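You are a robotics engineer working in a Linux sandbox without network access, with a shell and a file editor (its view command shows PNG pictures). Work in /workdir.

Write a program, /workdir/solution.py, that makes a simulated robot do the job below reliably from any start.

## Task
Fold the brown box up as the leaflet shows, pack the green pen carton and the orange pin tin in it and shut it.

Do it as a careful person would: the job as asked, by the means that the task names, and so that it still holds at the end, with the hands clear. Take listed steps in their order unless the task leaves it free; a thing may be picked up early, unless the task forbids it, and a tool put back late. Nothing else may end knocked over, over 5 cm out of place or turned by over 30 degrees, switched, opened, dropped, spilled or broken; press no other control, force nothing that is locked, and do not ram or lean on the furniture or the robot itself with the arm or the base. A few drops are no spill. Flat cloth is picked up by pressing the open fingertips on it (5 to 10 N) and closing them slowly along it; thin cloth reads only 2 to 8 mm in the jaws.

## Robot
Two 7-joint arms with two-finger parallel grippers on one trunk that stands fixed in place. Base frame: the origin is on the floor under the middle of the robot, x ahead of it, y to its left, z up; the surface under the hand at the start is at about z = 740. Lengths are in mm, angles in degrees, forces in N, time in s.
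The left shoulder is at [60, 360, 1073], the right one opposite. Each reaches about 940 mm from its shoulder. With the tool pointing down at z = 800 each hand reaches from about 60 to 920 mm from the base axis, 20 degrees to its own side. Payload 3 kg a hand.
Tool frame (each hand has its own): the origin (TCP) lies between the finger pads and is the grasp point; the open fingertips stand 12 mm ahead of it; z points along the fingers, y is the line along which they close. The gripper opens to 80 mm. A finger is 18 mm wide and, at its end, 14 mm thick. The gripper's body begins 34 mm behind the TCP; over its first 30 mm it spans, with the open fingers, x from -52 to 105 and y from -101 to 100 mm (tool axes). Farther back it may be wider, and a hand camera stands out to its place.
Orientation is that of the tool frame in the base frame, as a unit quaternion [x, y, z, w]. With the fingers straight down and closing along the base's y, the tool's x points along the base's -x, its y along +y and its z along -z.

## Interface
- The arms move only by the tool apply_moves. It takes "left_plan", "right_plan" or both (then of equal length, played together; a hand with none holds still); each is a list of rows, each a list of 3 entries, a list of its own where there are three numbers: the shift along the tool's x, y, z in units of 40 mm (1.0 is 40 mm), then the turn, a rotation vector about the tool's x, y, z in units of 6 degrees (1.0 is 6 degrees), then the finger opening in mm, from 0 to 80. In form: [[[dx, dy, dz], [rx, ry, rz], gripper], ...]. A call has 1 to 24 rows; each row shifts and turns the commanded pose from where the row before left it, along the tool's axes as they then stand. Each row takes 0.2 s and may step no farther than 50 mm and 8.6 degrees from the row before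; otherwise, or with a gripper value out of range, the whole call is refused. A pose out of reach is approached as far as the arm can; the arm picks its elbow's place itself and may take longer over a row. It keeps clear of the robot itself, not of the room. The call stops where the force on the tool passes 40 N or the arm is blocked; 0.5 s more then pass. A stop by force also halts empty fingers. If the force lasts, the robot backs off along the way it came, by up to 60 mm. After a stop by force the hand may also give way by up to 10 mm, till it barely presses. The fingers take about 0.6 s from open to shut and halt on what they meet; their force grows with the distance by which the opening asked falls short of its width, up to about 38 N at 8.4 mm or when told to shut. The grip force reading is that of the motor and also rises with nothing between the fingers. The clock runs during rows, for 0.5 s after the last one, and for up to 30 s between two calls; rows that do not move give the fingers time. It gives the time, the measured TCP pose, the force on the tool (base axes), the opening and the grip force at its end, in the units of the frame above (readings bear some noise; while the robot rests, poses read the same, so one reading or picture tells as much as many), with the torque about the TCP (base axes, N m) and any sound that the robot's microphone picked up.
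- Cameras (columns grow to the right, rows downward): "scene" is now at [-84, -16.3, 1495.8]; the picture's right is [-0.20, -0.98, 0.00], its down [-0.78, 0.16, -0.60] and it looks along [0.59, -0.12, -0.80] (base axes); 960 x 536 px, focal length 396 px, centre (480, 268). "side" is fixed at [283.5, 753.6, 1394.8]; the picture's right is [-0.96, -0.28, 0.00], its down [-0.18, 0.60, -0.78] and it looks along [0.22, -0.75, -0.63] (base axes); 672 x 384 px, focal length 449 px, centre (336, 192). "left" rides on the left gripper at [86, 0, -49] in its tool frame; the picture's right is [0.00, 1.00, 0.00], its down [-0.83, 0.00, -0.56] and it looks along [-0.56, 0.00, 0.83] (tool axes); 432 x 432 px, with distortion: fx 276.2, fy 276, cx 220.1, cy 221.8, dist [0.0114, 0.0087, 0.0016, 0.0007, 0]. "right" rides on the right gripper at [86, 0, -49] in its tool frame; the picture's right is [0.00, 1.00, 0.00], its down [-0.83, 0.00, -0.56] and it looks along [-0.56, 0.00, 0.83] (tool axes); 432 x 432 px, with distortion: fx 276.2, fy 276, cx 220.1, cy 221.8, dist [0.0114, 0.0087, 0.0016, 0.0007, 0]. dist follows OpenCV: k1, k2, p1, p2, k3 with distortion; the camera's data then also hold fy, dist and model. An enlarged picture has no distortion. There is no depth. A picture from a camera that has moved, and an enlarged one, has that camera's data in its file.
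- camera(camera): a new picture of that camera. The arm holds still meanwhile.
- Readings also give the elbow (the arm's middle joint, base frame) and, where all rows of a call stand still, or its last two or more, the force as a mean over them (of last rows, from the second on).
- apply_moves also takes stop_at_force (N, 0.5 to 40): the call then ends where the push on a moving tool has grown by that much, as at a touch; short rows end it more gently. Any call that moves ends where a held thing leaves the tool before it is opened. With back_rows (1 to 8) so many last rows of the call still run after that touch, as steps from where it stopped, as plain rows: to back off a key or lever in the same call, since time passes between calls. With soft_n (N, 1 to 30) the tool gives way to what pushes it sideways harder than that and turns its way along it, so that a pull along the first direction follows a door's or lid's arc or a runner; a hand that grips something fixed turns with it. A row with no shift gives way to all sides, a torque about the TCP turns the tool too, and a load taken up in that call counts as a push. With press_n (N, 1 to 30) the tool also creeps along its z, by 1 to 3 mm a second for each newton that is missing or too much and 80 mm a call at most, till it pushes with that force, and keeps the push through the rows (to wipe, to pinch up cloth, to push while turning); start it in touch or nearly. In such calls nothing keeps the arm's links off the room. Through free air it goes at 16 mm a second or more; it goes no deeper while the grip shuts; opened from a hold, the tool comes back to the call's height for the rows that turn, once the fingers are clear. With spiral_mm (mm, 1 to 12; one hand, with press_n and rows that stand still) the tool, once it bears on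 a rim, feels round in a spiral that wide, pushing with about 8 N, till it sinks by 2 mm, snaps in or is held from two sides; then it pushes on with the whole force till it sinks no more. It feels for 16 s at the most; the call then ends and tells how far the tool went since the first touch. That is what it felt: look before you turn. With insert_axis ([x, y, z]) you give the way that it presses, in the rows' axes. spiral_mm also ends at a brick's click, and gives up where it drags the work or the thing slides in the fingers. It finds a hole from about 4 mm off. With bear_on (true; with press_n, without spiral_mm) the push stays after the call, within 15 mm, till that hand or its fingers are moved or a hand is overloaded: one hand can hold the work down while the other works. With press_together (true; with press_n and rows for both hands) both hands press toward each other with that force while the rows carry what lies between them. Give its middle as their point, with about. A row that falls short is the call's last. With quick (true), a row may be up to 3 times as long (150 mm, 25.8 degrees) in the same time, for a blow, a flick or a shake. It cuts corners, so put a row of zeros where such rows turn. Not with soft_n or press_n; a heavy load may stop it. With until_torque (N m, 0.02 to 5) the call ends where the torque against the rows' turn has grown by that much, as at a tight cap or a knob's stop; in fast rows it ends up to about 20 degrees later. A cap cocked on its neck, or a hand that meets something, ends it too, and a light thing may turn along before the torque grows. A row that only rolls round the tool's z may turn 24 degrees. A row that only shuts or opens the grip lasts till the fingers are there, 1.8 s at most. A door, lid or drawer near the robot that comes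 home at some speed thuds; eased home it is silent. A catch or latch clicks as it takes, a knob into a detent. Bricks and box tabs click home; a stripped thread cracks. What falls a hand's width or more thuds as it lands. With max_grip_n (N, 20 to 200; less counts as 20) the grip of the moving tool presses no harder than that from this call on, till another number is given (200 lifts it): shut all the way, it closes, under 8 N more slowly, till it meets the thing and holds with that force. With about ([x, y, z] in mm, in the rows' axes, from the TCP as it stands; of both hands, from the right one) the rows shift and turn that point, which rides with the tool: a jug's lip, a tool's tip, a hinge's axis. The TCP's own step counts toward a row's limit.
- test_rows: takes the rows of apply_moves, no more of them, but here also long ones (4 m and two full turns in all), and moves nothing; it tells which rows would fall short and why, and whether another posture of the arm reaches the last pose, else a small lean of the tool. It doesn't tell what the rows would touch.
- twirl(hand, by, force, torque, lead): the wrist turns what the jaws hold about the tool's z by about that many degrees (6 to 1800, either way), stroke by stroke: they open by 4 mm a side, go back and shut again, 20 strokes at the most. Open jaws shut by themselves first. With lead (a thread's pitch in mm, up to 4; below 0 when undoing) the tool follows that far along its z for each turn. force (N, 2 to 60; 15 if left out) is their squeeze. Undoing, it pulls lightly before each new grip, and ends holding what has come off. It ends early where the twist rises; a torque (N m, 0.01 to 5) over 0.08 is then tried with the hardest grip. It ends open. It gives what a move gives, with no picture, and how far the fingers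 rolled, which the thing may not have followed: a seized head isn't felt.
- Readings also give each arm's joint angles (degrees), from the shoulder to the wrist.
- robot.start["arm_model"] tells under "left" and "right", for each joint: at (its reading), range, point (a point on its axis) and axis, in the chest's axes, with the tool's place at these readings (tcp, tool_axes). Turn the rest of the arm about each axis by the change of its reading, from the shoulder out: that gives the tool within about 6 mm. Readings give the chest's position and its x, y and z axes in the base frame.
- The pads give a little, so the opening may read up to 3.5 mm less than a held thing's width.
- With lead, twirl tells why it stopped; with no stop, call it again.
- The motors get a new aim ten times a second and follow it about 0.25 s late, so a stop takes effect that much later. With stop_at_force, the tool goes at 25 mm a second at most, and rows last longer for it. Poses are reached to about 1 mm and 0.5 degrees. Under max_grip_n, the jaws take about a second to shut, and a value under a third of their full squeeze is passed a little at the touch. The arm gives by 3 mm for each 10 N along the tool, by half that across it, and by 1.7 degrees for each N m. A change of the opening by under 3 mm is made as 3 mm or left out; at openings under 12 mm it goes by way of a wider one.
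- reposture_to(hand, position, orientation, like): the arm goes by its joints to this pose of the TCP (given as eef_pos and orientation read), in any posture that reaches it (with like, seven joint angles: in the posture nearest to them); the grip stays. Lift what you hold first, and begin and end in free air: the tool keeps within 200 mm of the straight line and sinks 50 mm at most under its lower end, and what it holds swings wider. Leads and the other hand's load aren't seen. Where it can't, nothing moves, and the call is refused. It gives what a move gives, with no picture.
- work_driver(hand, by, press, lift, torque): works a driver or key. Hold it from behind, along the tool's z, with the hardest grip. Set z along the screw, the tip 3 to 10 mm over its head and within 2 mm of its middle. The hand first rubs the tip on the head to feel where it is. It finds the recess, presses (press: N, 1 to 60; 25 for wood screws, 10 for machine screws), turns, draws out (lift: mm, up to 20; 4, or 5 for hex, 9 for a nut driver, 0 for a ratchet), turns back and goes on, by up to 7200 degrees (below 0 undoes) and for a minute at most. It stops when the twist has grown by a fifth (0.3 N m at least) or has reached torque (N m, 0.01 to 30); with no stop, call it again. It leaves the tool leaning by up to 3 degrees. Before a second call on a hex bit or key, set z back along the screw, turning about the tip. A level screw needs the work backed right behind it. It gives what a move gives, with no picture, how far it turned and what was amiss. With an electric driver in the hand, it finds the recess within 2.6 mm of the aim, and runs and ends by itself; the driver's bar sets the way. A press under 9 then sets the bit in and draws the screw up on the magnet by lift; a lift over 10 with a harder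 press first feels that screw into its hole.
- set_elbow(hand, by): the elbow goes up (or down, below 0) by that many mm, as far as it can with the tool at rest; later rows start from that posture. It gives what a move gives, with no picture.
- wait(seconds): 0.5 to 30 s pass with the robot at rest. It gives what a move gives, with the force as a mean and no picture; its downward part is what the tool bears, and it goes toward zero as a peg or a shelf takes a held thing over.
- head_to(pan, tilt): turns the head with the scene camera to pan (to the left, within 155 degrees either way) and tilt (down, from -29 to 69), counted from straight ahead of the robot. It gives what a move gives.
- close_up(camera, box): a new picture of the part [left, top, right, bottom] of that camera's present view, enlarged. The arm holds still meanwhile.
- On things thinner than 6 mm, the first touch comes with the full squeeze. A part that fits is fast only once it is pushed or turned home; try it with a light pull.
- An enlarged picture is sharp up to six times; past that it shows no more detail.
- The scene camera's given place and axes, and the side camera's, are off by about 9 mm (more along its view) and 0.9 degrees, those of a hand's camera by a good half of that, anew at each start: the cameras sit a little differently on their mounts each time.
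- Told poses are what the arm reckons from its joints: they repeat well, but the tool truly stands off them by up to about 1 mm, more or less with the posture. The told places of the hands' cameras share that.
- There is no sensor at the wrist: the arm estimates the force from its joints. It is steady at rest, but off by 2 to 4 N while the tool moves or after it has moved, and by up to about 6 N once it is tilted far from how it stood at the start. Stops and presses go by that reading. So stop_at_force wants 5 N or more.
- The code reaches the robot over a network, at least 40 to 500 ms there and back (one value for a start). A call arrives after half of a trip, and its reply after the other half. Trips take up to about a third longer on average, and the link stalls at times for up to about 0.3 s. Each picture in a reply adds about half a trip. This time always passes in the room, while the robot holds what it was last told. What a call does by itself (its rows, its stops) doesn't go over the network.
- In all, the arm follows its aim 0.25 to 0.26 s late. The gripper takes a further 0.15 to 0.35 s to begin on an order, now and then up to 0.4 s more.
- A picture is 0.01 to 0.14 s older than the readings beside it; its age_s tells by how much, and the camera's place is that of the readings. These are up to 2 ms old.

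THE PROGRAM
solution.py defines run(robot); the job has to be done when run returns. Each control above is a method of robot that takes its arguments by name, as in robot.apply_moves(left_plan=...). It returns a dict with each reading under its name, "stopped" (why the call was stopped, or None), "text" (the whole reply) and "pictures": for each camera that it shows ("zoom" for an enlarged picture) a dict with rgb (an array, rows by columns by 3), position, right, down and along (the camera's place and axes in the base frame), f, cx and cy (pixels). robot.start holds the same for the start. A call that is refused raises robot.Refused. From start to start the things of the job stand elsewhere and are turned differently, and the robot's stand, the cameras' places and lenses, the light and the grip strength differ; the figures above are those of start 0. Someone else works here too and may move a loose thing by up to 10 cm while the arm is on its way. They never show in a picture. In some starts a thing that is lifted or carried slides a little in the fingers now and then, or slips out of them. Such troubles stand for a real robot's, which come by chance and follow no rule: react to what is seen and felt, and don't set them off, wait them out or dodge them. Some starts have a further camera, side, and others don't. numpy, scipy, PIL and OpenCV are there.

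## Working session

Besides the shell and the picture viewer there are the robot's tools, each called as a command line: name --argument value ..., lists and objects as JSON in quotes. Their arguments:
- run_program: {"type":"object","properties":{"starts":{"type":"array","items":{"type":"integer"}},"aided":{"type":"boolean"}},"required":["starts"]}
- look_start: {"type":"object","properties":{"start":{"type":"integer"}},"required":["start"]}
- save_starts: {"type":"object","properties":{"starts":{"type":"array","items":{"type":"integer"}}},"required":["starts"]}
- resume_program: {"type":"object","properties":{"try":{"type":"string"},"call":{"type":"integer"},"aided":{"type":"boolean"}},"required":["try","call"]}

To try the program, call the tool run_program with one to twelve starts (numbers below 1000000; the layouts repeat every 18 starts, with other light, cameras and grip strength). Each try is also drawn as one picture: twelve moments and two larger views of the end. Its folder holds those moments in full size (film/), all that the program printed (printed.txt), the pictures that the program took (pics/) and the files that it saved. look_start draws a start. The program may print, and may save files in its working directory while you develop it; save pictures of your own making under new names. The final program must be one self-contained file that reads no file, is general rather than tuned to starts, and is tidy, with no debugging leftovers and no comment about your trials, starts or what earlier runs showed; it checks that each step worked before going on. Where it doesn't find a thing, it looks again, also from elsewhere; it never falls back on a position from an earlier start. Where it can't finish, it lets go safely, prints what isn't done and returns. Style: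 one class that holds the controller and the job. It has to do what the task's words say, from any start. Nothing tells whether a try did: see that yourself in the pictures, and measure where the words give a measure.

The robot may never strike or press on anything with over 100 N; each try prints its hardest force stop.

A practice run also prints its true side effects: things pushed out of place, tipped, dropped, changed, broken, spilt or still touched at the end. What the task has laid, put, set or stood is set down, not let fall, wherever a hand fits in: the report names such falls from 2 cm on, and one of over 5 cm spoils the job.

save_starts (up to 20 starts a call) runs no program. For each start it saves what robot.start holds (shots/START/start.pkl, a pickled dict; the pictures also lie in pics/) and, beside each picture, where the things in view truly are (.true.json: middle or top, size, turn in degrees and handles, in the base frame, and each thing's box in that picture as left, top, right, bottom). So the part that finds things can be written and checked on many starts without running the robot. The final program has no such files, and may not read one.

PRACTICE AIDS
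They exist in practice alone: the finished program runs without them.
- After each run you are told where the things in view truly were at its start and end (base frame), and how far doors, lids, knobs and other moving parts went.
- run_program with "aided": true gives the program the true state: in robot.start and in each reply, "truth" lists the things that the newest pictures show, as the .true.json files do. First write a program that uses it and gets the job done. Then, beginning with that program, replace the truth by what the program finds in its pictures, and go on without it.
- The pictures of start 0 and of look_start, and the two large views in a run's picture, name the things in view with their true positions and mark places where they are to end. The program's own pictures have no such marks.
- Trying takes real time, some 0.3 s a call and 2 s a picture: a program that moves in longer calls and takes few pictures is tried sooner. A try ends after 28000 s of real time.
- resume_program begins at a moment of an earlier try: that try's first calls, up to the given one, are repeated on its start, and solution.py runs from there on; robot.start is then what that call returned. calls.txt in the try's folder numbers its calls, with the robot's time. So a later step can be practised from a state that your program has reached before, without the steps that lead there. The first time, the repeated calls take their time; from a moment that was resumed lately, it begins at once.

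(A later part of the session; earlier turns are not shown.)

```bash
cd /workdir && cat b.sh && wc -l src/*.py && cat dev/conf.py && cat src/a_model.py
```

```text
#!/bin/sh
# b.sh [dev files]: builds solution.py
cat src/a_model.py src/b_move.py src/c_see.py src/d_room.py src/e_fold.py "$@" > solution.py
python -m py_compile solution.py
  273 src/a_model.py
  145 src/b_move.py
  244 src/c_see.py
  178 src/d_room.py
  377 src/e_fold.py
 1217 total
VERBOSE=0; SAVE=1
"""Folds the brown box as its leaflet shows, packs the pen carton and the pin tin, and shuts it.

Lengths are in mm, angles in degrees. Work on the box is described in the box's own frame: the origin
is on the table under the middle of its floor, y runs from the front wall to the lid and z is up.
A "place" is x, y and yaw on the table. A hand's position is that of the middle between its fingertips.
"""
from contextlib import suppress
from itertools import product
from types import SimpleNamespace

import cv2
import numpy as np
from scipy.ndimage import distance_transform_edt, map_coordinates
from scipy.optimize import least_squares
from scipy.spatial.transform import Rotation

EX, EY, EZ = np.eye(3)
TABLE = 740.0


# ---------------------------------------------------------------- geometry

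def rot(axis, angle):
    return cv2.Rodrigues(np.radians(angle) * np.asarray(axis, float))[0]


def pose(position, turn=np.eye(3)):
    result = np.eye(4)
    result[:3, :3], result[:3, 3] = turn, position
    return result


def frame(place, height=0.0):
    return pose([place[0], place[1], TABLE + height], rot(EZ, place[2]))


def carried(transform, points):
    return np.asarray(points, float) @ transform[:3, :3].T + transform[:3, 3]


def spread(places, points):
    """The x and y of points, given in a thing's own frame, for each of the thing's places."""
    places, points = np.asarray(places, float)[..., None, :], np.asarray(points, float)
    cos, sin = np.cos(np.radians(places[..., 2])), np.sin(np.radians(places[..., 2]))
    return np.stack([places[..., 0] + cos * points[:, 0] - sin * points[:, 1],
                     places[..., 1] + sin * points[:, 0] + cos * points[:, 1]], -1)


def shifted(a, b):
    """How far a place is from another, with a degree counting as 2 mm."""
    return np.linalg.norm((np.asarray(a) - b) * (1, 1, 2), axis=-1)


def apart(a, b):
    """The distance and the angle between two poses."""
    return (np.linalg.norm(a[:3, 3] - b[:3, 3]),
            np.degrees(Rotation.from_matrix(a[:3, :3].T @ b[:3, :3]).magnitude()))


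def between(a, b, share):
    turn = Rotation.from_matrix(a[:3, :3].T @ b[:3, :3]).as_rotvec()
    return pose(a[:3, 3] + share * (b[:3, 3] - a[:3, 3]),
                a[:3, :3] @ Rotation.from_rotvec(share * turn).as_matrix())


def ray(angle):
    """The direction that rises by this angle from y toward z."""
    return rot(EX, angle) @ EY


# ---------------------------------------------------------------- the robot

HANDS = ("left", "right")
OTHER = {"left": "right", "right": "left"}
OUTWARD = {"left": 1, "right": -1}
SHOULDER = {hand: np.array([60.0, 360.0 * OUTWARD[hand]]) for hand in HANDS}
REACH = (320, 765)          # from shoulder to wrist, seen from above
SHOULDER_ROOM = 245         # from a wrist to the other arm's shoulder
ELBOW_OUT = np.array([[-126, 40, 121, 160, -44, 53, 32], [-35, 49, 49, 80, -38, 68, 19]])
ELBOW_OUT_AT = (350, 720)   # how far straight ahead of the shoulder these two postures hold the tool
TIP = 12.3                  # from the TCP to the fingertips
THICK, WIDE = 14.5, 17.5    # a fingertip, along and across the line of closing
ALONG = np.diag([-1.0, 1.0, -1.0])                                       # fingers close along y
ACROSS = {hand: rot(EZ, -90 * OUTWARD[hand]) @ ALONG for hand in HANDS}  # along x, camera outward
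PARKED = {hand: pose([400, 540 * OUTWARD[hand], 1060], rot(EZ, -45 * OUTWARD[hand]) @ ALONG)
          for hand in HANDS}


def hand_hull(position, turn, opening):
    """The outermost points of the fingertips, the gripper's body and its camera."""
    points = [(x, y * (opening / 2 + THICK), 0) for x, y in product((-9, 9), (-1, 1))]
    points += [(x, y, -46) for x, y in product((-30, 30), (-101, 101))] + [(-52, 0, -56), (105, 0, -60)]
    return carried(pose(position, turn), points)


# ---------------------------------------------------------------- the box and the goods

def band(half, y0, y1, half_at_end=None):
    end = half_at_end or half
    return [(-half, y0), (half, y0), (end, y1), (-end, y1)]


def panel(parent, hinge, axis, outline):
    """A piece of card that folds up about an axis; points along its rim are kept for finding it."""
    corners = np.array([(x, y, 0.0) for x, y in outline])
    hinge, axis = np.array([*hinge, 0.0]), np.array(axis, float)
    out, rim = np.cross(EZ, axis), []
    for a, b in zip(corners, np.roll(corners, -1, 0)):
        length = np.linalg.norm(b - a)
        along, count = (b - a) / length, max(1, int(length / 6))
        normal = np.cross(along, EZ) * np.sign(np.cross(along, EZ) @ (a - corners.mean(0)))
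        rim += [(a + (b - a) * (i + 0.5) / count, along, normal) for i in range(count)]
    return SimpleNamespace(parent=parent, hinge=hinge, axis=axis, out=out, rim=np.array(rim),
                           length=((corners - hinge) @ out).max(),
                           solid=np.vstack([corners - CARD / 2 * EZ, corners + CARD / 2 * EZ]))


CARD = 3.0
WALL = 55.1                 # from hinge to hinge
LID = 153.1
HALF_X, HALF_Y = 91.5, 81.5
WALL_TOP = np.array([0.0, -79.0, 58.3])
FRONT_GRIP = (np.array([0.0, -78.0, 28.0]), ALONG, 3 * CARD)
SIDES = {"left": -1, "right": 1}
ENDS = {"front": -1, "back": 1}
PANELS = {
    "floor": panel(None, (0, 0), EX, band(HALF_X, -HALF_Y, HALF_Y)),
    "front wall": panel("floor", (0, -HALF_Y), -EX, band(93, -HALF_Y, -136.6)),
    "wall top": panel("front wall", (0, -136.6), -EX, band(89, -136.6, -143.4)),
    "inner wall": panel("wall top", (0, -143.4), -EX, band(89, -143.4, -196.3, 86.3)),
    "back wall": panel("floor", (0, HALF_Y), EX, band(HALF_X, HALF_Y, 136.6)),
    "lid": panel("back wall", (0, 136.6), EX, band(87, 136.6, 289.7)),
    "lid flap": panel("lid", (0, 289.7), EX, band(82.3, 289.7, 335.5, 70.8)),
}
EAR = np.array([(94.5, 78.3), (144.8, 78.3), (144.8, 117.5), (135, 137.8), (94.5, 137.8)])
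WING = np.array([(87, 141.5), (100, 145.3), (110.5, 154), (120, 166), (134.3, 193.5), (134.3, 263.4), (87, 282.5)])
for _side, _k in SIDES.items():
    PANELS[f"{_side} side"] = panel("floor", (_k * HALF_X, 0), -_k * EY, [
        (_k * HALF_X, -78.3), (_k * 146.7, -78.3), (_k * 146.7, 78.3), (_k * HALF_X, 78.3)])
    PANELS[f"{_side} lid wing"] = panel("lid", (_k * 87, 232), -_k * EY, WING * (_k, 1))
    for _end, _m in ENDS.items():
        PANELS[f"{_side} {_end} ear"] = panel(f"{_side} side", (0, _m * 78.3), _m * EX, EAR * (_k, _m))


def panel_frames(place, angles):
    frames = {"floor": frame(place, CARD / 2)}
    for name, angle in angles.items():
        part = PANELS[name]
        turn = rot(part.axis, angle)
        frames[name] = frames[part.parent] @ pose(part.hinge - turn @ part.hinge, turn)
    return frames


def good(width, outline):
    return SimpleNamespace(width=width, outline=np.array(outline, float),
                           solid=np.array([(x, y, z) for x, y in outline for z in (0, 18)], float))


CARTON, TIN = "green pen carton", "orange pin tin"
GOODS = {CARTON: good(42, list(product((-70, -35, 0, 35, 70), (-21, 21)))),
         TIN: good(54, [(rot(EZ, angle) @ EX)[:2] * 27 for angle in range(0, 360, 15)])}
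GRASP_HEIGHT = 7.0


def station(outline, support, *stands):
    """The room that a step takes: the card's outline, what must rest on the table, the hands' farthest stands."""
    hull = np.vstack([hand_hull(position, turn, opening) for _, position, turn, opening in stands])
    corners = np.array(outline, float)
    rim = np.vstack([np.linspace(a, b, 5)[:-1] for a, b in zip(corners, np.roll(corners, -1, 0))])
    return SimpleNamespace(points=np.vstack([np.c_[rim, np.zeros(len(rim))], hull]), outline=corners,
                           support=np.array(support),
                           wrists=[(hand, position - 220 * turn[:, 2]) for hand, position, turn, _ in stands])


FLAT = [(-88, -200), (88, -200), (147, -138), (147, 138), (135, 264), (71, 336),
        (-71, 336), (-135, 264), (-147, 138), (-147, -138)]
TRAY = [(-94, -84), (94, -84), (135, 190), (135, 264), (71, 336), (-71, 336), (-135, 264), (-135, 190)]
STATIONS = {
    **{(side, hand): station(FLAT, band(70, -110, 150), (OTHER[hand], (-52 * k, -95 * m, 3), ALONG, 80),
                             *((hand, (170 * k, y * m, 0), ACROSS[hand], 0) for y in (-20, 55)))
       for side, k in SIDES.items() for hand, m in OUTWARD.items()},
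    "front": station(FLAT, band(70, -170, 200), ("left", (0, 148, 3), ALONG, 80), ("right", (0, -245, 3), ALONG, 44),
                     *(("right", (99 * k, -152, 17), ACROSS["right"], 70) for k in SIDES.values())),
    "back ears": station(TRAY, band(80, -85, 85), ("right", WALL_TOP, ACROSS["right"], 80),
                         *(("left", (99 * k, 152, 17), ACROSS["left"], 70) for k in SIDES.values())),
    "lid flap": station(TRAY, band(70, -85, 200), ("right", (0, 156, 5), ACROSS["right"], 70),
                        ("left", (0, 356, 0), ALONG, 0)),
    **{f"{side} lid wing": station(TRAY, band(70, -85, 200), ("right", (0, 156, 5), ACROSS["right"], 70),
                                   ("left", (158 * k, 236, 0), ACROSS["left"], 0)) for side, k in SIDES.items()},
    "lid": station(TRAY, band(85, -82, 82), ("right", (0, -78, 28), ALONG, 40),
                   ("right", WALL_TOP, rot(EX, 45) @ ACROSS["right"], 60),
                   ("left", (0, 380, 50), rot(EX, -30) @ ALONG, 0), ("left", (0, 45, 60), ALONG, 80)),
}
ORDER = ["front", "back ears", "lid flap", "left lid wing", "right lid wing", "lid"]


# ---------------------------------------------------------------- pictures and the map of the table

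def develop(camera, picture):
    """A picture without distortion, sorted by how its colours differ from the table's green."""
    lens = np.array([[picture["f"], 0, picture["cx"]], [0, picture.get("fy", picture["f"]), picture["cy"]], [0, 0, 1]])
    rgb = picture["rgb"]
    if "dist" in picture:
        rgb = cv2.undistort(rgb, lens, np.asarray(picture["dist"], float))
    red, green, blue = np.log(cv2.GaussianBlur(rgb.astype(np.float32), (0, 0), 0.7) + 4).transpose(2, 0, 1)
    warm, cold, lit = red - green, blue - green, red > np.log(30)
    greenish = (warm < -0.06) & (warm > -0.33) & (cold < -0.03) & (green > np.log(70))
    warm -= np.median(np.append(warm[greenish], [-0.16] * 300))
    cold -= np.median(np.append(cold[greenish], [-0.14] * 300))
    tin = (warm > 0.58) & (cold < -0.38) & (red > np.log(55))
    card = (warm > 0.2) & (warm - cold > 0.3) & lit & ~tin
    table = (abs(warm) < 0.12) & (abs(cold) < 0.11) & lit
    carton = (warm < -0.22) & (cold < -0.05) & (green > np.log(35))
    axes = np.array([picture["right"], picture["down"], picture["along"]]).T
    return SimpleNamespace(camera=camera, lens=lens, pose=pose(picture["position"], axes), light=green,
                           brown=warm - cold / 2, card=card, table=table, masks={CARTON: carton, TIN: tin},
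                           vote=np.where(card, 1, np.where(table, -1, -0.25)).astype(np.float32))


def sample(image, pixels):
    return map_coordinates(image, [pixels[..., 1], pixels[..., 0]], order=1, mode="nearest", output=float)


def paint(canvas, points):
    """Fills the convex hull of these pixels."""
    cv2.fillConvexPoly(canvas, cv2.convexHull((np.clip(points, -3000, 3000) * 16).astype(np.int32)), 1, shift=4)
    return canvas


def card_edges(view, pixels, normals, reach):
    """How far out along each normal the card's edge lies, and where there is one within reach."""
    steps = np.arange(-reach - 3, reach + 3.1, 0.5)
    line = pixels[:, None] + steps[:, None] * normals[:, None]
    brown = sample(view.brown, line)
    plausible = (sample(view.card, line)[:, :-12] > 0.5) & (brown[:, :-12] - brown[:, 12:] > 0.17)
    fall = (brown[:, 4:-8] - brown[:, 8:-4]) * plausible * (1 - 0.3 * (steps[6:-6] / reach) ** 2)
    best = fall.argmax(1)
    window = np.take_along_axis(brown, best[:, None] + np.arange(13), 1)
    inner, outer = window[:, :2].mean(1, keepdims=True), window[:, -2:].mean(1, keepdims=True)
    share = np.clip((window - outer) / np.maximum(inner - outer, 0.05), 0, 1)
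    return steps[best] + (share.sum(1) - 0.5) / 2, fall.max(1) > 0.07


CELL = 3.0
MAP_CORNER = np.array([120.0, -560.0])
MAP_POINTS = MAP_CORNER + CELL * np.stack(np.meshgrid(np.arange(310), np.arange(470)), -1)
PLACES = np.array(list(product(range(270, 721, 10), range(-240, 361, 10), range(-30, 31, 6))), float)


def cells(points):
    return (np.asarray(points)[..., :2] - MAP_CORNER) / CELL


def empty_map():
    return np.zeros(MAP_POINTS.shape[:2], np.uint8)


def distance_to(mask):
    """For each cell of the map, the distance to the marked area; below zero within it."""
    mask = mask.astype(bool)
    return CELL * (distance_transform_edt(~mask) - distance_transform_edt(mask))


def least(distances, places, points):
    """For each place of a thing, the least value of a distance map at the thing's points."""
    return sample(distances, cells(spread(places, points))).min(-1)


def reach_margin(hand, wrists):
    distance = np.linalg.norm(wrists - SHOULDER[hand], axis=-1)
    across = np.linalg.norm(wrists - SHOULDER[OTHER[hand]], axis=-1)
    return np.min([distance - REACH[0], REACH[1] - distance, across - SHOULDER_ROOM], 0)
```

```bash
cd /workdir && cat src/b_move.py src/c_see.py
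```

```text
class BoxJob:
    """The controller and the job.

    A move that is stopped raises InterruptedError, upon which the step is tried afresh from what is
    then seen. RuntimeError ends the job.
    """

    def __init__(self, robot):
        self.robot = robot
        self.now = robot.start
        self.aim = {hand: self.tcp(hand) for hand in HANDS}
        self.opening = dict.fromkeys(HANDS, 80.0)
        self.working = set()
        self.clicks = 0
        self.mount = {camera: np.zeros(6) for camera in ("scene", *HANDS)}
        self.place = np.zeros(3)
        self.angle = {name: 0.0 for name in PANELS if name != "floor"}
        self.goods = {}
        self.clear = self.support = None

    # ------------------------------------------------------------ moving

    def call(self, control, **arguments):
        reply = getattr(self.robot, control)(**arguments)
        self.now = {**self.now, **reply}
        self.clicks += reply["text"].count("click")
        return reply

    def wait(self, seconds):
        self.call("wait", seconds=seconds)

    def tcp(self, hand):
        return pose(self.now[f"{hand}_eef_pos"], Rotation.from_quat(self.now[f"{hand}_orientation"]).as_matrix())

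    def at(self, position, turn, place=None):
        """The TCP's pose that has the fingertips at a position in the box's frame, or in that of a place."""
        return frame(self.place if place is None else place) @ pose(position - TIP * turn[:, 2], turn)

    def tip(self, hand, measured=False):
        """Where in the box's frame the fingertips are told to be, or are, and how the hand is turned."""
        tool = np.linalg.inv(frame(self.place)) @ (self.tcp(hand) if measured else self.aim[hand])
        return tool[:3, 3] + TIP * tool[:3, 2], tool[:3, :3]

    def play(self, paths, step=30.0, turn=7.0, hold=0, feel=None):
        """Moves hands through their poses together; with feel (N), tells whether a touch ended it."""
        marks = {hand: [self.aim[hand]] for hand in paths}
        for goals in zip(*paths.values()):
            legs = [(marks[hand][-1], goal) for hand, goal in zip(paths, goals)]
            count = int(np.ceil(max(1, np.max([np.divide(apart(*leg), (step, turn)) for leg in legs]) - 1e-6)))
            for hand, leg in zip(paths, legs):
                marks[hand] += [between(*leg, (i + 1) / count) for i in range(count)]
        rows = {}
        for hand, poses in marks.items():
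            poses += poses[-1:] * hold
            shifts = [np.linalg.inv(a) @ b for a, b in zip(poses, poses[1:])]
            rows[f"{hand}_plan"] = [[(shift[:3, 3] / 40).tolist(),
                                     (Rotation.from_matrix(shift[:3, :3]).as_rotvec(degrees=True) / 6).tolist(),
                                     float(self.opening[hand])] for shift in shifts]
        for first in range(0, len(shifts), 24):
            arguments = {name: plan[first:first + 24] for name, plan in rows.items()}
            stopped = self.call("apply_moves", **arguments, **({"stop_at_force": feel} if feel else {}))["stopped"]
            if stopped:
                self.aim = {hand: self.tcp(hand) for hand in HANDS}
                if feel:
                    return True
                raise InterruptedError(stopped)
        self.aim.update({hand: poses[-1] for hand, poses in marks.items()})
        return False

    def move(self, hand, *poses, opening=None, **how):
        if opening is not None:
            self.opening[hand] = opening
        return self.play({hand: poses or [self.aim[hand]]}, **how)

    def grip(self, hand, opening):
        opens = opening > self.opening[hand]
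        self.move(hand, opening=opening, hold=4)
        if opens:
            self.aim[hand] = self.tcp(hand)

    def rise(self, hand, height=90.0):
        position, turn = self.tip(hand)
        if position[2] < height - 1:
            self.move(hand, self.at([*position[:2], height], turn), step=25)
        if apart(self.aim[hand], self.tcp(hand))[0] > 2.5:
            self.aim[hand] = self.tcp(hand)

    def hop(self, hand, position, turn, opening=None, over=85.0, place=None):
        """Up, across and down to a position. A hand that comes from its parking place sets its elbow out."""
        if hand not in self.working:
            above = self.at([*position[:2], max(position[2], 200)], turn, place)
            self.move(hand, above, step=45, turn=8.5)
            self.set_elbow(hand, above)
            self.working.add(hand)
        self.rise(hand, over)
        self.move(hand, self.at([*position[:2], max(position[2], over)], turn, place), self.at(position, turn, place),
                  opening=opening, step=40, turn=8.5)

    def set_elbow(self, hand, goal):
        """Takes the posture with the elbow outward, which leaves the other arm the most room."""
        x, y = goal[:2, 3] - SHOULDER[hand]
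        bearing = -OUTWARD[hand] * np.degrees(np.arctan2(y, x))
        yaw = -OUTWARD[hand] * np.degrees(np.arctan2(-goal[1, 0], -goal[0, 0]))
        joints = np.array([np.interp(np.hypot(x, y), ELBOW_OUT_AT, ends) for ends in ELBOW_OUT.T])
        joints[[0, 6]] += bearing, bearing - yaw
        with suppress(self.robot.Refused):
            self.call("reposture_to", hand=hand, position=goal[:3, 3].tolist(), like=joints.tolist(),
                      orientation=Rotation.from_matrix(goal[:3, :3]).as_quat().tolist())
        self.aim[hand] = self.tcp(hand)

    def park(self, *hands):
        hands = [hand for hand in hands if apart(self.aim[hand], PARKED[hand])[0] > 20]
        for hand in hands:
            self.rise(hand, 200)
            self.working.discard(hand)
        if hands:
            self.play({hand: [PARKED[hand]] for hand in hands}, step=45, turn=8.5)

    def withdraw(self):
        """Lets go, and draws both hands back along their fingers and away."""
        for hand in sorted(self.working, reverse=True):
            with suppress(InterruptedError):
                self.grip(hand, min(80, max(self.opening[hand], self.now[f"{hand}_opening"] + 16)))
            with suppress(InterruptedError):
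                self.move(hand, self.aim[hand] @ pose([0, 0, -60]), step=12)
        for hand in HANDS:
            with suppress(InterruptedError):
                self.park(hand)

    def touch(self, hand, height):
        """Lowers the fingertips onto what is expected at this height, and tells where they meet it."""
        position, turn = self.tip(hand)
        depths = (4, 2.8, 1.7, 0.7, -0.3, -1.3, -2.3)
        self.move(hand, *(self.at([*position[:2], height + depth], turn) for depth in depths), step=8)
        level = self.tip(hand, measured=True)[0][2]
        if level > height + 5:
            raise InterruptedError("the fingers can't get down")
        return level

    def hold(self, hand, position, turn, opening=80, depth=6.5, over=85.0):
        """Holds the card down with the fingertips, by aiming this far below the touch."""
        self.hop(hand, position + 10 * EZ, turn, opening, over)
        self.move(hand, self.at([*position[:2], self.touch(hand, position[2]) - depth], turn), step=1.2)

    # ------------------------------------------------------------ seeing

    def picture(self, camera):
        return develop(camera, self.call("camera", camera=camera)["pictures"][camera])

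    def camera_pose(self, view):
        mount = self.mount[view.camera]
        return view.pose @ pose(mount[:3], rot(mount[3:], 1))

    def project(self, view, points):
        camera = self.camera_pose(view)
        rays = (points - camera[:3, 3]) @ camera[:3, :3] @ view.lens.T
        return rays[..., :2] / np.maximum(rays[..., 2:], 20)

    def from_above(self, view, image):
        """An image as it falls on the map of the table."""
        pixels = self.project(view, np.dstack([MAP_POINTS, empty_map() + TABLE])).astype(np.float32)
        return cv2.remap(image.astype(np.float32), pixels[..., 0], pixels[..., 1], cv2.INTER_LINEAR)

    def silhouette(self, view):
        canvas = np.zeros(view.card.shape, np.uint8)
        for name, transform in panel_frames(self.place, self.angle).items():
            paint(canvas, self.project(view, carried(transform, PANELS[name].solid)))
        return canvas

    def rims(self, view, names):
        """Points on these panels' rims: their panel, their place on it, their pixel and its outward normal."""
        frames, found = panel_frames(self.place, self.angle), []
        for name in names:
            points, along, outward = PANELS[name].rim.transpose(1, 0, 2)
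            middle, ahead, beyond, above = (self.project(view, carried(frames[name], points + shift))
                                            for shift in (0, along, outward, EZ))
            normals = (ahead - middle)[:, ::-1] * (1, -1)
            normals *= (np.sign(((beyond - middle) * normals).sum(1)) / (np.hypot(*normals.T) + 1e-9))[:, None]
            points = points + np.sign(((above - middle) * normals).sum(1))[:, None] * CARD / 2 * EZ
            pixels = self.project(view, carried(frames[name], points))
            shown = np.all((pixels > 5) & (pixels < np.array(view.card.shape[::-1]) - 6), 1)
            found.append([part[shown] for part in (np.full(len(points), list(PANELS).index(name)),
                                                   points, pixels, normals)])
        return [np.concatenate(parts) for parts in zip(*found)]

    def contour(self, view):
        """Those rim points that lie on the box's silhouette."""
        rims, covered = self.rims(view, PANELS), self.silhouette(view)
        outer = sum(sample(covered, rims[2] + out * rims[3]) for out in (2.5, 5)) < 0.5
        return [part[outer] for part in rims]

    def likeness(self, view, names=()):
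        """How well the model covers the brown in a picture, and these panels' rims lie on edges."""
        score = float((self.silhouette(view) * view.vote).sum())
        if names:
            _, _, pixels, normals = self.rims(view, names)
            contrast = abs(sample(view.light, pixels + 3 * normals) - sample(view.light, pixels - 3 * normals))
            score += 60 * np.minimum(contrast, 0.4).sum()
        return score

    def scan(self, view, names):
        """Tries every angle of each of these panels and keeps the best."""
        def score(angles):
            self.angle.update(angles)
            return self.likeness(view, list(angles))

        for name in names:
            options = [{name: angle} for angle in np.arange(-9 if "ear" in name else 0, 136, 3.0)]
            if name == "front wall":
                options = [{name: wall, "wall top": curl / 3, "inner wall": 2 * curl / 3}
                           for wall, curl in product(np.arange(0, 91, 5.0), range(0, 181, 10))]
            self.angle.update(max(options, key=score))

    def climb(self, view):
        """Shifts and turns the model while that makes it cover the brown better."""
        best = self.likeness(view)
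        for size in (16, 6):
            improved = True
            while improved:
                improved = False
                for step in np.vstack([np.eye(3), -np.eye(3)]) * (size, size, size / 4):
                    self.place = self.place + step
                    score = self.likeness(view)
                    if score > best:
                        best, improved = score, True
                    else:
                        self.place = self.place - step

    def fit(self, views, cameras=()):
        """Fits the box's place, its bent creases and these cameras' mounts to the card's edges."""
        bent = [name for name, angle in self.angle.items() if angle or self.angle.get(PANELS[name].parent, 0) > 45]
        values = np.concatenate([self.place, [self.angle[name] for name in bent], *map(self.mount.get, cameras)])
        expected = np.append(values[:3 + len(bent)], np.zeros(6 * len(cameras)))
        trust = 1 / np.array([200, 200, 60] + [4] * len(bent) + [6, 6, 15, 0.6, 0.6, 0.6] * len(cameras)) ** 2

        def adopt(values):
            self.place = values[:3]
            self.angle.update(zip(bent, values[3:]))
            self.mount.update(zip(cameras, values[3 + len(bent):].reshape(-1, 6)))

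        def errors(values):
            adopt(values)
            frames, result = panel_frames(self.place, self.angle), []
            frames = np.array([frames[name] for name in PANELS])
            for view, owners, points, pixels, normals in edges:
                points = np.einsum("nij,nj->ni", frames[owners, :3, :3], points) + frames[owners, :3, 3]
                result.append(((self.project(view, points) - pixels) * normals).sum(1))
            return np.concatenate(result)

        for reach in (30, 20, 12, 8, 5, 4) if cameras else (14, 9, 6, 4, 4):
            edges = []
            for view in views:
                owners, points, pixels, normals = self.contour(view)
                offsets, found = card_edges(view, pixels, normals, reach)
                edges.append((view, owners[found], points[found], (pixels + offsets[:, None] * normals)[found],
                              normals[found]))
            error, change = errors(values), np.zeros(len(values))
            slopes = np.array([(errors(values + 0.02 * unit) - error) / 0.02 for unit in np.eye(len(values))])
            for _ in range(8):
                weighted = slopes / (4 + 4 * (5 * (error + change @ slopes) / reach) ** 2) ** (1 if cameras else 1.5)
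                change = -np.linalg.solve(weighted @ slopes.T + np.diag(trust),
                                          weighted @ error + trust * (values - expected))
            values = values + change
            adopt(values)

    def agrees(self, view, tolerance=0.2):
        """Whether card lies just inside the model's silhouette and none just outside, where that can be seen."""
        _, _, pixels, normals = self.contour(view)
        inside, outside = (sample(view.vote, pixels + out * normals) for out in (-3, 3))
        right, wrong = ((inside > 0.5) & (outside < 0)).sum(), ((inside < -0.7) | (outside > 0.7)).sum()
        return right > 25 and wrong < tolerance * right

    def match(self, view, names=()):
        """Brings the model into line with a picture, after these panels were worked on."""
        expected = self.place
        for _ in range(2):
            self.scan(view, names)
            self.climb(view)
            self.fit([view])
        return self.agrees(view, 0.4 if shifted(self.place, expected) < 8 else 0.2)

    def search(self, view):
        """Looks for the box, as it is now folded, all over the table."""
        votes, best = self.from_above(view, view.vote), (0, None)
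        middle = np.array([450.0, 100.0])
        column, row = cells(middle).astype(int)
        for yaw in range(-180, 180, 5):
            self.place = np.array([*middle, yaw])
            shape = self.from_above(view, self.silhouette(view))
            kernel = np.pad(2 * shape - cv2.dilate(shape, np.ones((13, 13))), 125)[row:row + 251, column:column + 251]
            scores = cv2.filter2D(votes, -1, kernel, borderType=cv2.BORDER_CONSTANT)
            if scores.max() > best[0]:
                best = scores.max(), np.array([*MAP_POINTS.reshape(-1, 2)[scores.argmax()], yaw])
        if best[1] is not None:
            self.place = best[1]
            self.match(view)
        return best[1] is not None

    def overview(self, pan=5):
        """A picture of the whole table, with the arms out of the way."""
        self.park(*HANDS)
        self.call("head_to", pan=pan, tilt=53)
        return self.picture("scene")

    def view_from(self, hand, position, turn, place=None):
        self.hop(hand, np.array(position, float), turn, over=position[2], place=place)
        return self.picture(hand)

    def look(self, hand, *names):
        """Measures the box with a hand's camera; if it isn't as expected, looks for it from afar first."""
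        stand = (0, -115, 200) if hand == "right" else (0, 290 if self.angle["left back ear"] > 45 else 200, 200)
        for pan in (5, -15, 25, None):
            place, angles = self.place, dict(self.angle)
            if self.match(self.view_from(hand, stand, ACROSS[hand]), names):
                return
            self.place, self.angle = place, angles
            if pan is not None:
                view = self.overview(pan)
                if not self.match(view, names) and not self.search(view):
                    self.place, self.angle = place, angles
        raise RuntimeError("the box can't be made out")

    def calibrate(self, hand, overview):
        """Learns from the flat blank's outline how a hand's camera and the head's sit on their mounts."""
        side = OUTWARD[hand]
        views = [self.view_from(hand, (x, 68 + side * y, height), rot(EZ, -side * yaw) @ ALONG)
                 for x, y, height, yaw in ((0, 185, 260, 90), (30, 95, 160, 90), (-50, 60, 200, 0))]
        self.park(hand)
        self.climb(views[0])
        self.fit([overview, *views], ["scene", hand])
        return all(map(self.agrees, [overview, *views]))

    def find_blank(self):
        for pan in (5, -15, 25):
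            self.mount = {camera: np.zeros(6) for camera in self.mount}
            view = self.overview(pan)
            if self.search(view) and all(self.calibrate(hand, view) for hand in HANDS):
                return True
        return False

    def spot(self, view, name):
        """The place of one of the goods in a picture, or None, and whether its whole outline fits there."""
        camera, solid = self.camera_pose(view), GOODS[name].solid
        mask = cv2.morphologyEx(view.masks[name].astype(np.uint8), cv2.MORPH_CLOSE, np.ones((5, 5)))
        fan = np.array([(rot(EZ, angle) @ EX)[:2] for angle in range(0, 360, 10)]).T

        def errors(place, pixels):
            excess = (self.project(view, carried(frame(place, 1), solid)) @ fan).max(0) - (pixels @ fan).max(0)
            return excess - np.clip(excess.mean(), -1, 2.5)

        best = (np.inf, None)
        for blob in sorted(cv2.findContours(mask, cv2.RETR_EXTERNAL, cv2.CHAIN_APPROX_NONE)[0], key=len)[-8:]:
            pixels = blob[:, 0].astype(float)
            rays = np.c_[pixels, np.ones(len(pixels))] @ np.linalg.inv(view.lens).T @ camera[:3, :3].T
            depths = (TABLE + 12 - camera[2, 3]) / np.minimum(rays[:, 2], -0.05)
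            middle, size, yaw = cv2.minAreaRect((camera[:3, 3] + depths[:, None] * rays)[:, :2].astype(np.float32))
            if min(size) < 15 or max(size) > 190 or sample(self.support, cells([middle]))[0] < -30:
                continue
            scale = depths.mean() / view.lens[0, 0]
            result = least_squares(errors, [*middle, yaw + 90 * (size[0] < size[1])], args=(pixels,),
                                   loss="soft_l1", max_nfev=30)
            misfit = np.sqrt(np.mean(result.fun ** 2)) * scale / (1.5 + scale)
            if misfit < best[0]:
                best = misfit, result.x
        return best[1], best[0] < 1

    def survey(self):
        """Maps the table top and what stands on it, and finds the goods."""
        view = self.overview()
        table = (self.from_above(view, view.table) > 0.5).astype(np.uint8)
        own, card = (self.from_above(view, image) > 0.3 for image in (self.silhouette(view), view.card))
        _, labels, stats, _ = cv2.connectedComponentsWithStats(cv2.morphologyEx(table, cv2.MORPH_OPEN, np.ones((5, 5))))
        large = [label for label in range(1, len(stats)) if stats[label, cv2.CC_STAT_AREA] > 1500]
        if not large:
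            return False
        top = paint(empty_map(), np.argwhere(np.isin(labels, large))[:, ::-1])
        self.support = -distance_to(top)
        for name in GOODS:
            place, _ = self.spot(view, name)
            if place is not None:
                self.goods[name] = place
                shape = paint(np.zeros(view.card.shape, np.uint8),
                              self.project(view, carried(frame(place), GOODS[name].solid)))
                own |= self.from_above(view, shape) > 0.5
        others = (self.support > 9) & (table == 0) & (distance_to(own) > np.where(card, 40, 12))
        self.clear = distance_to(cv2.morphologyEx(others.astype(np.uint8), cv2.MORPH_OPEN, np.ones((3, 3))))
        return True
```

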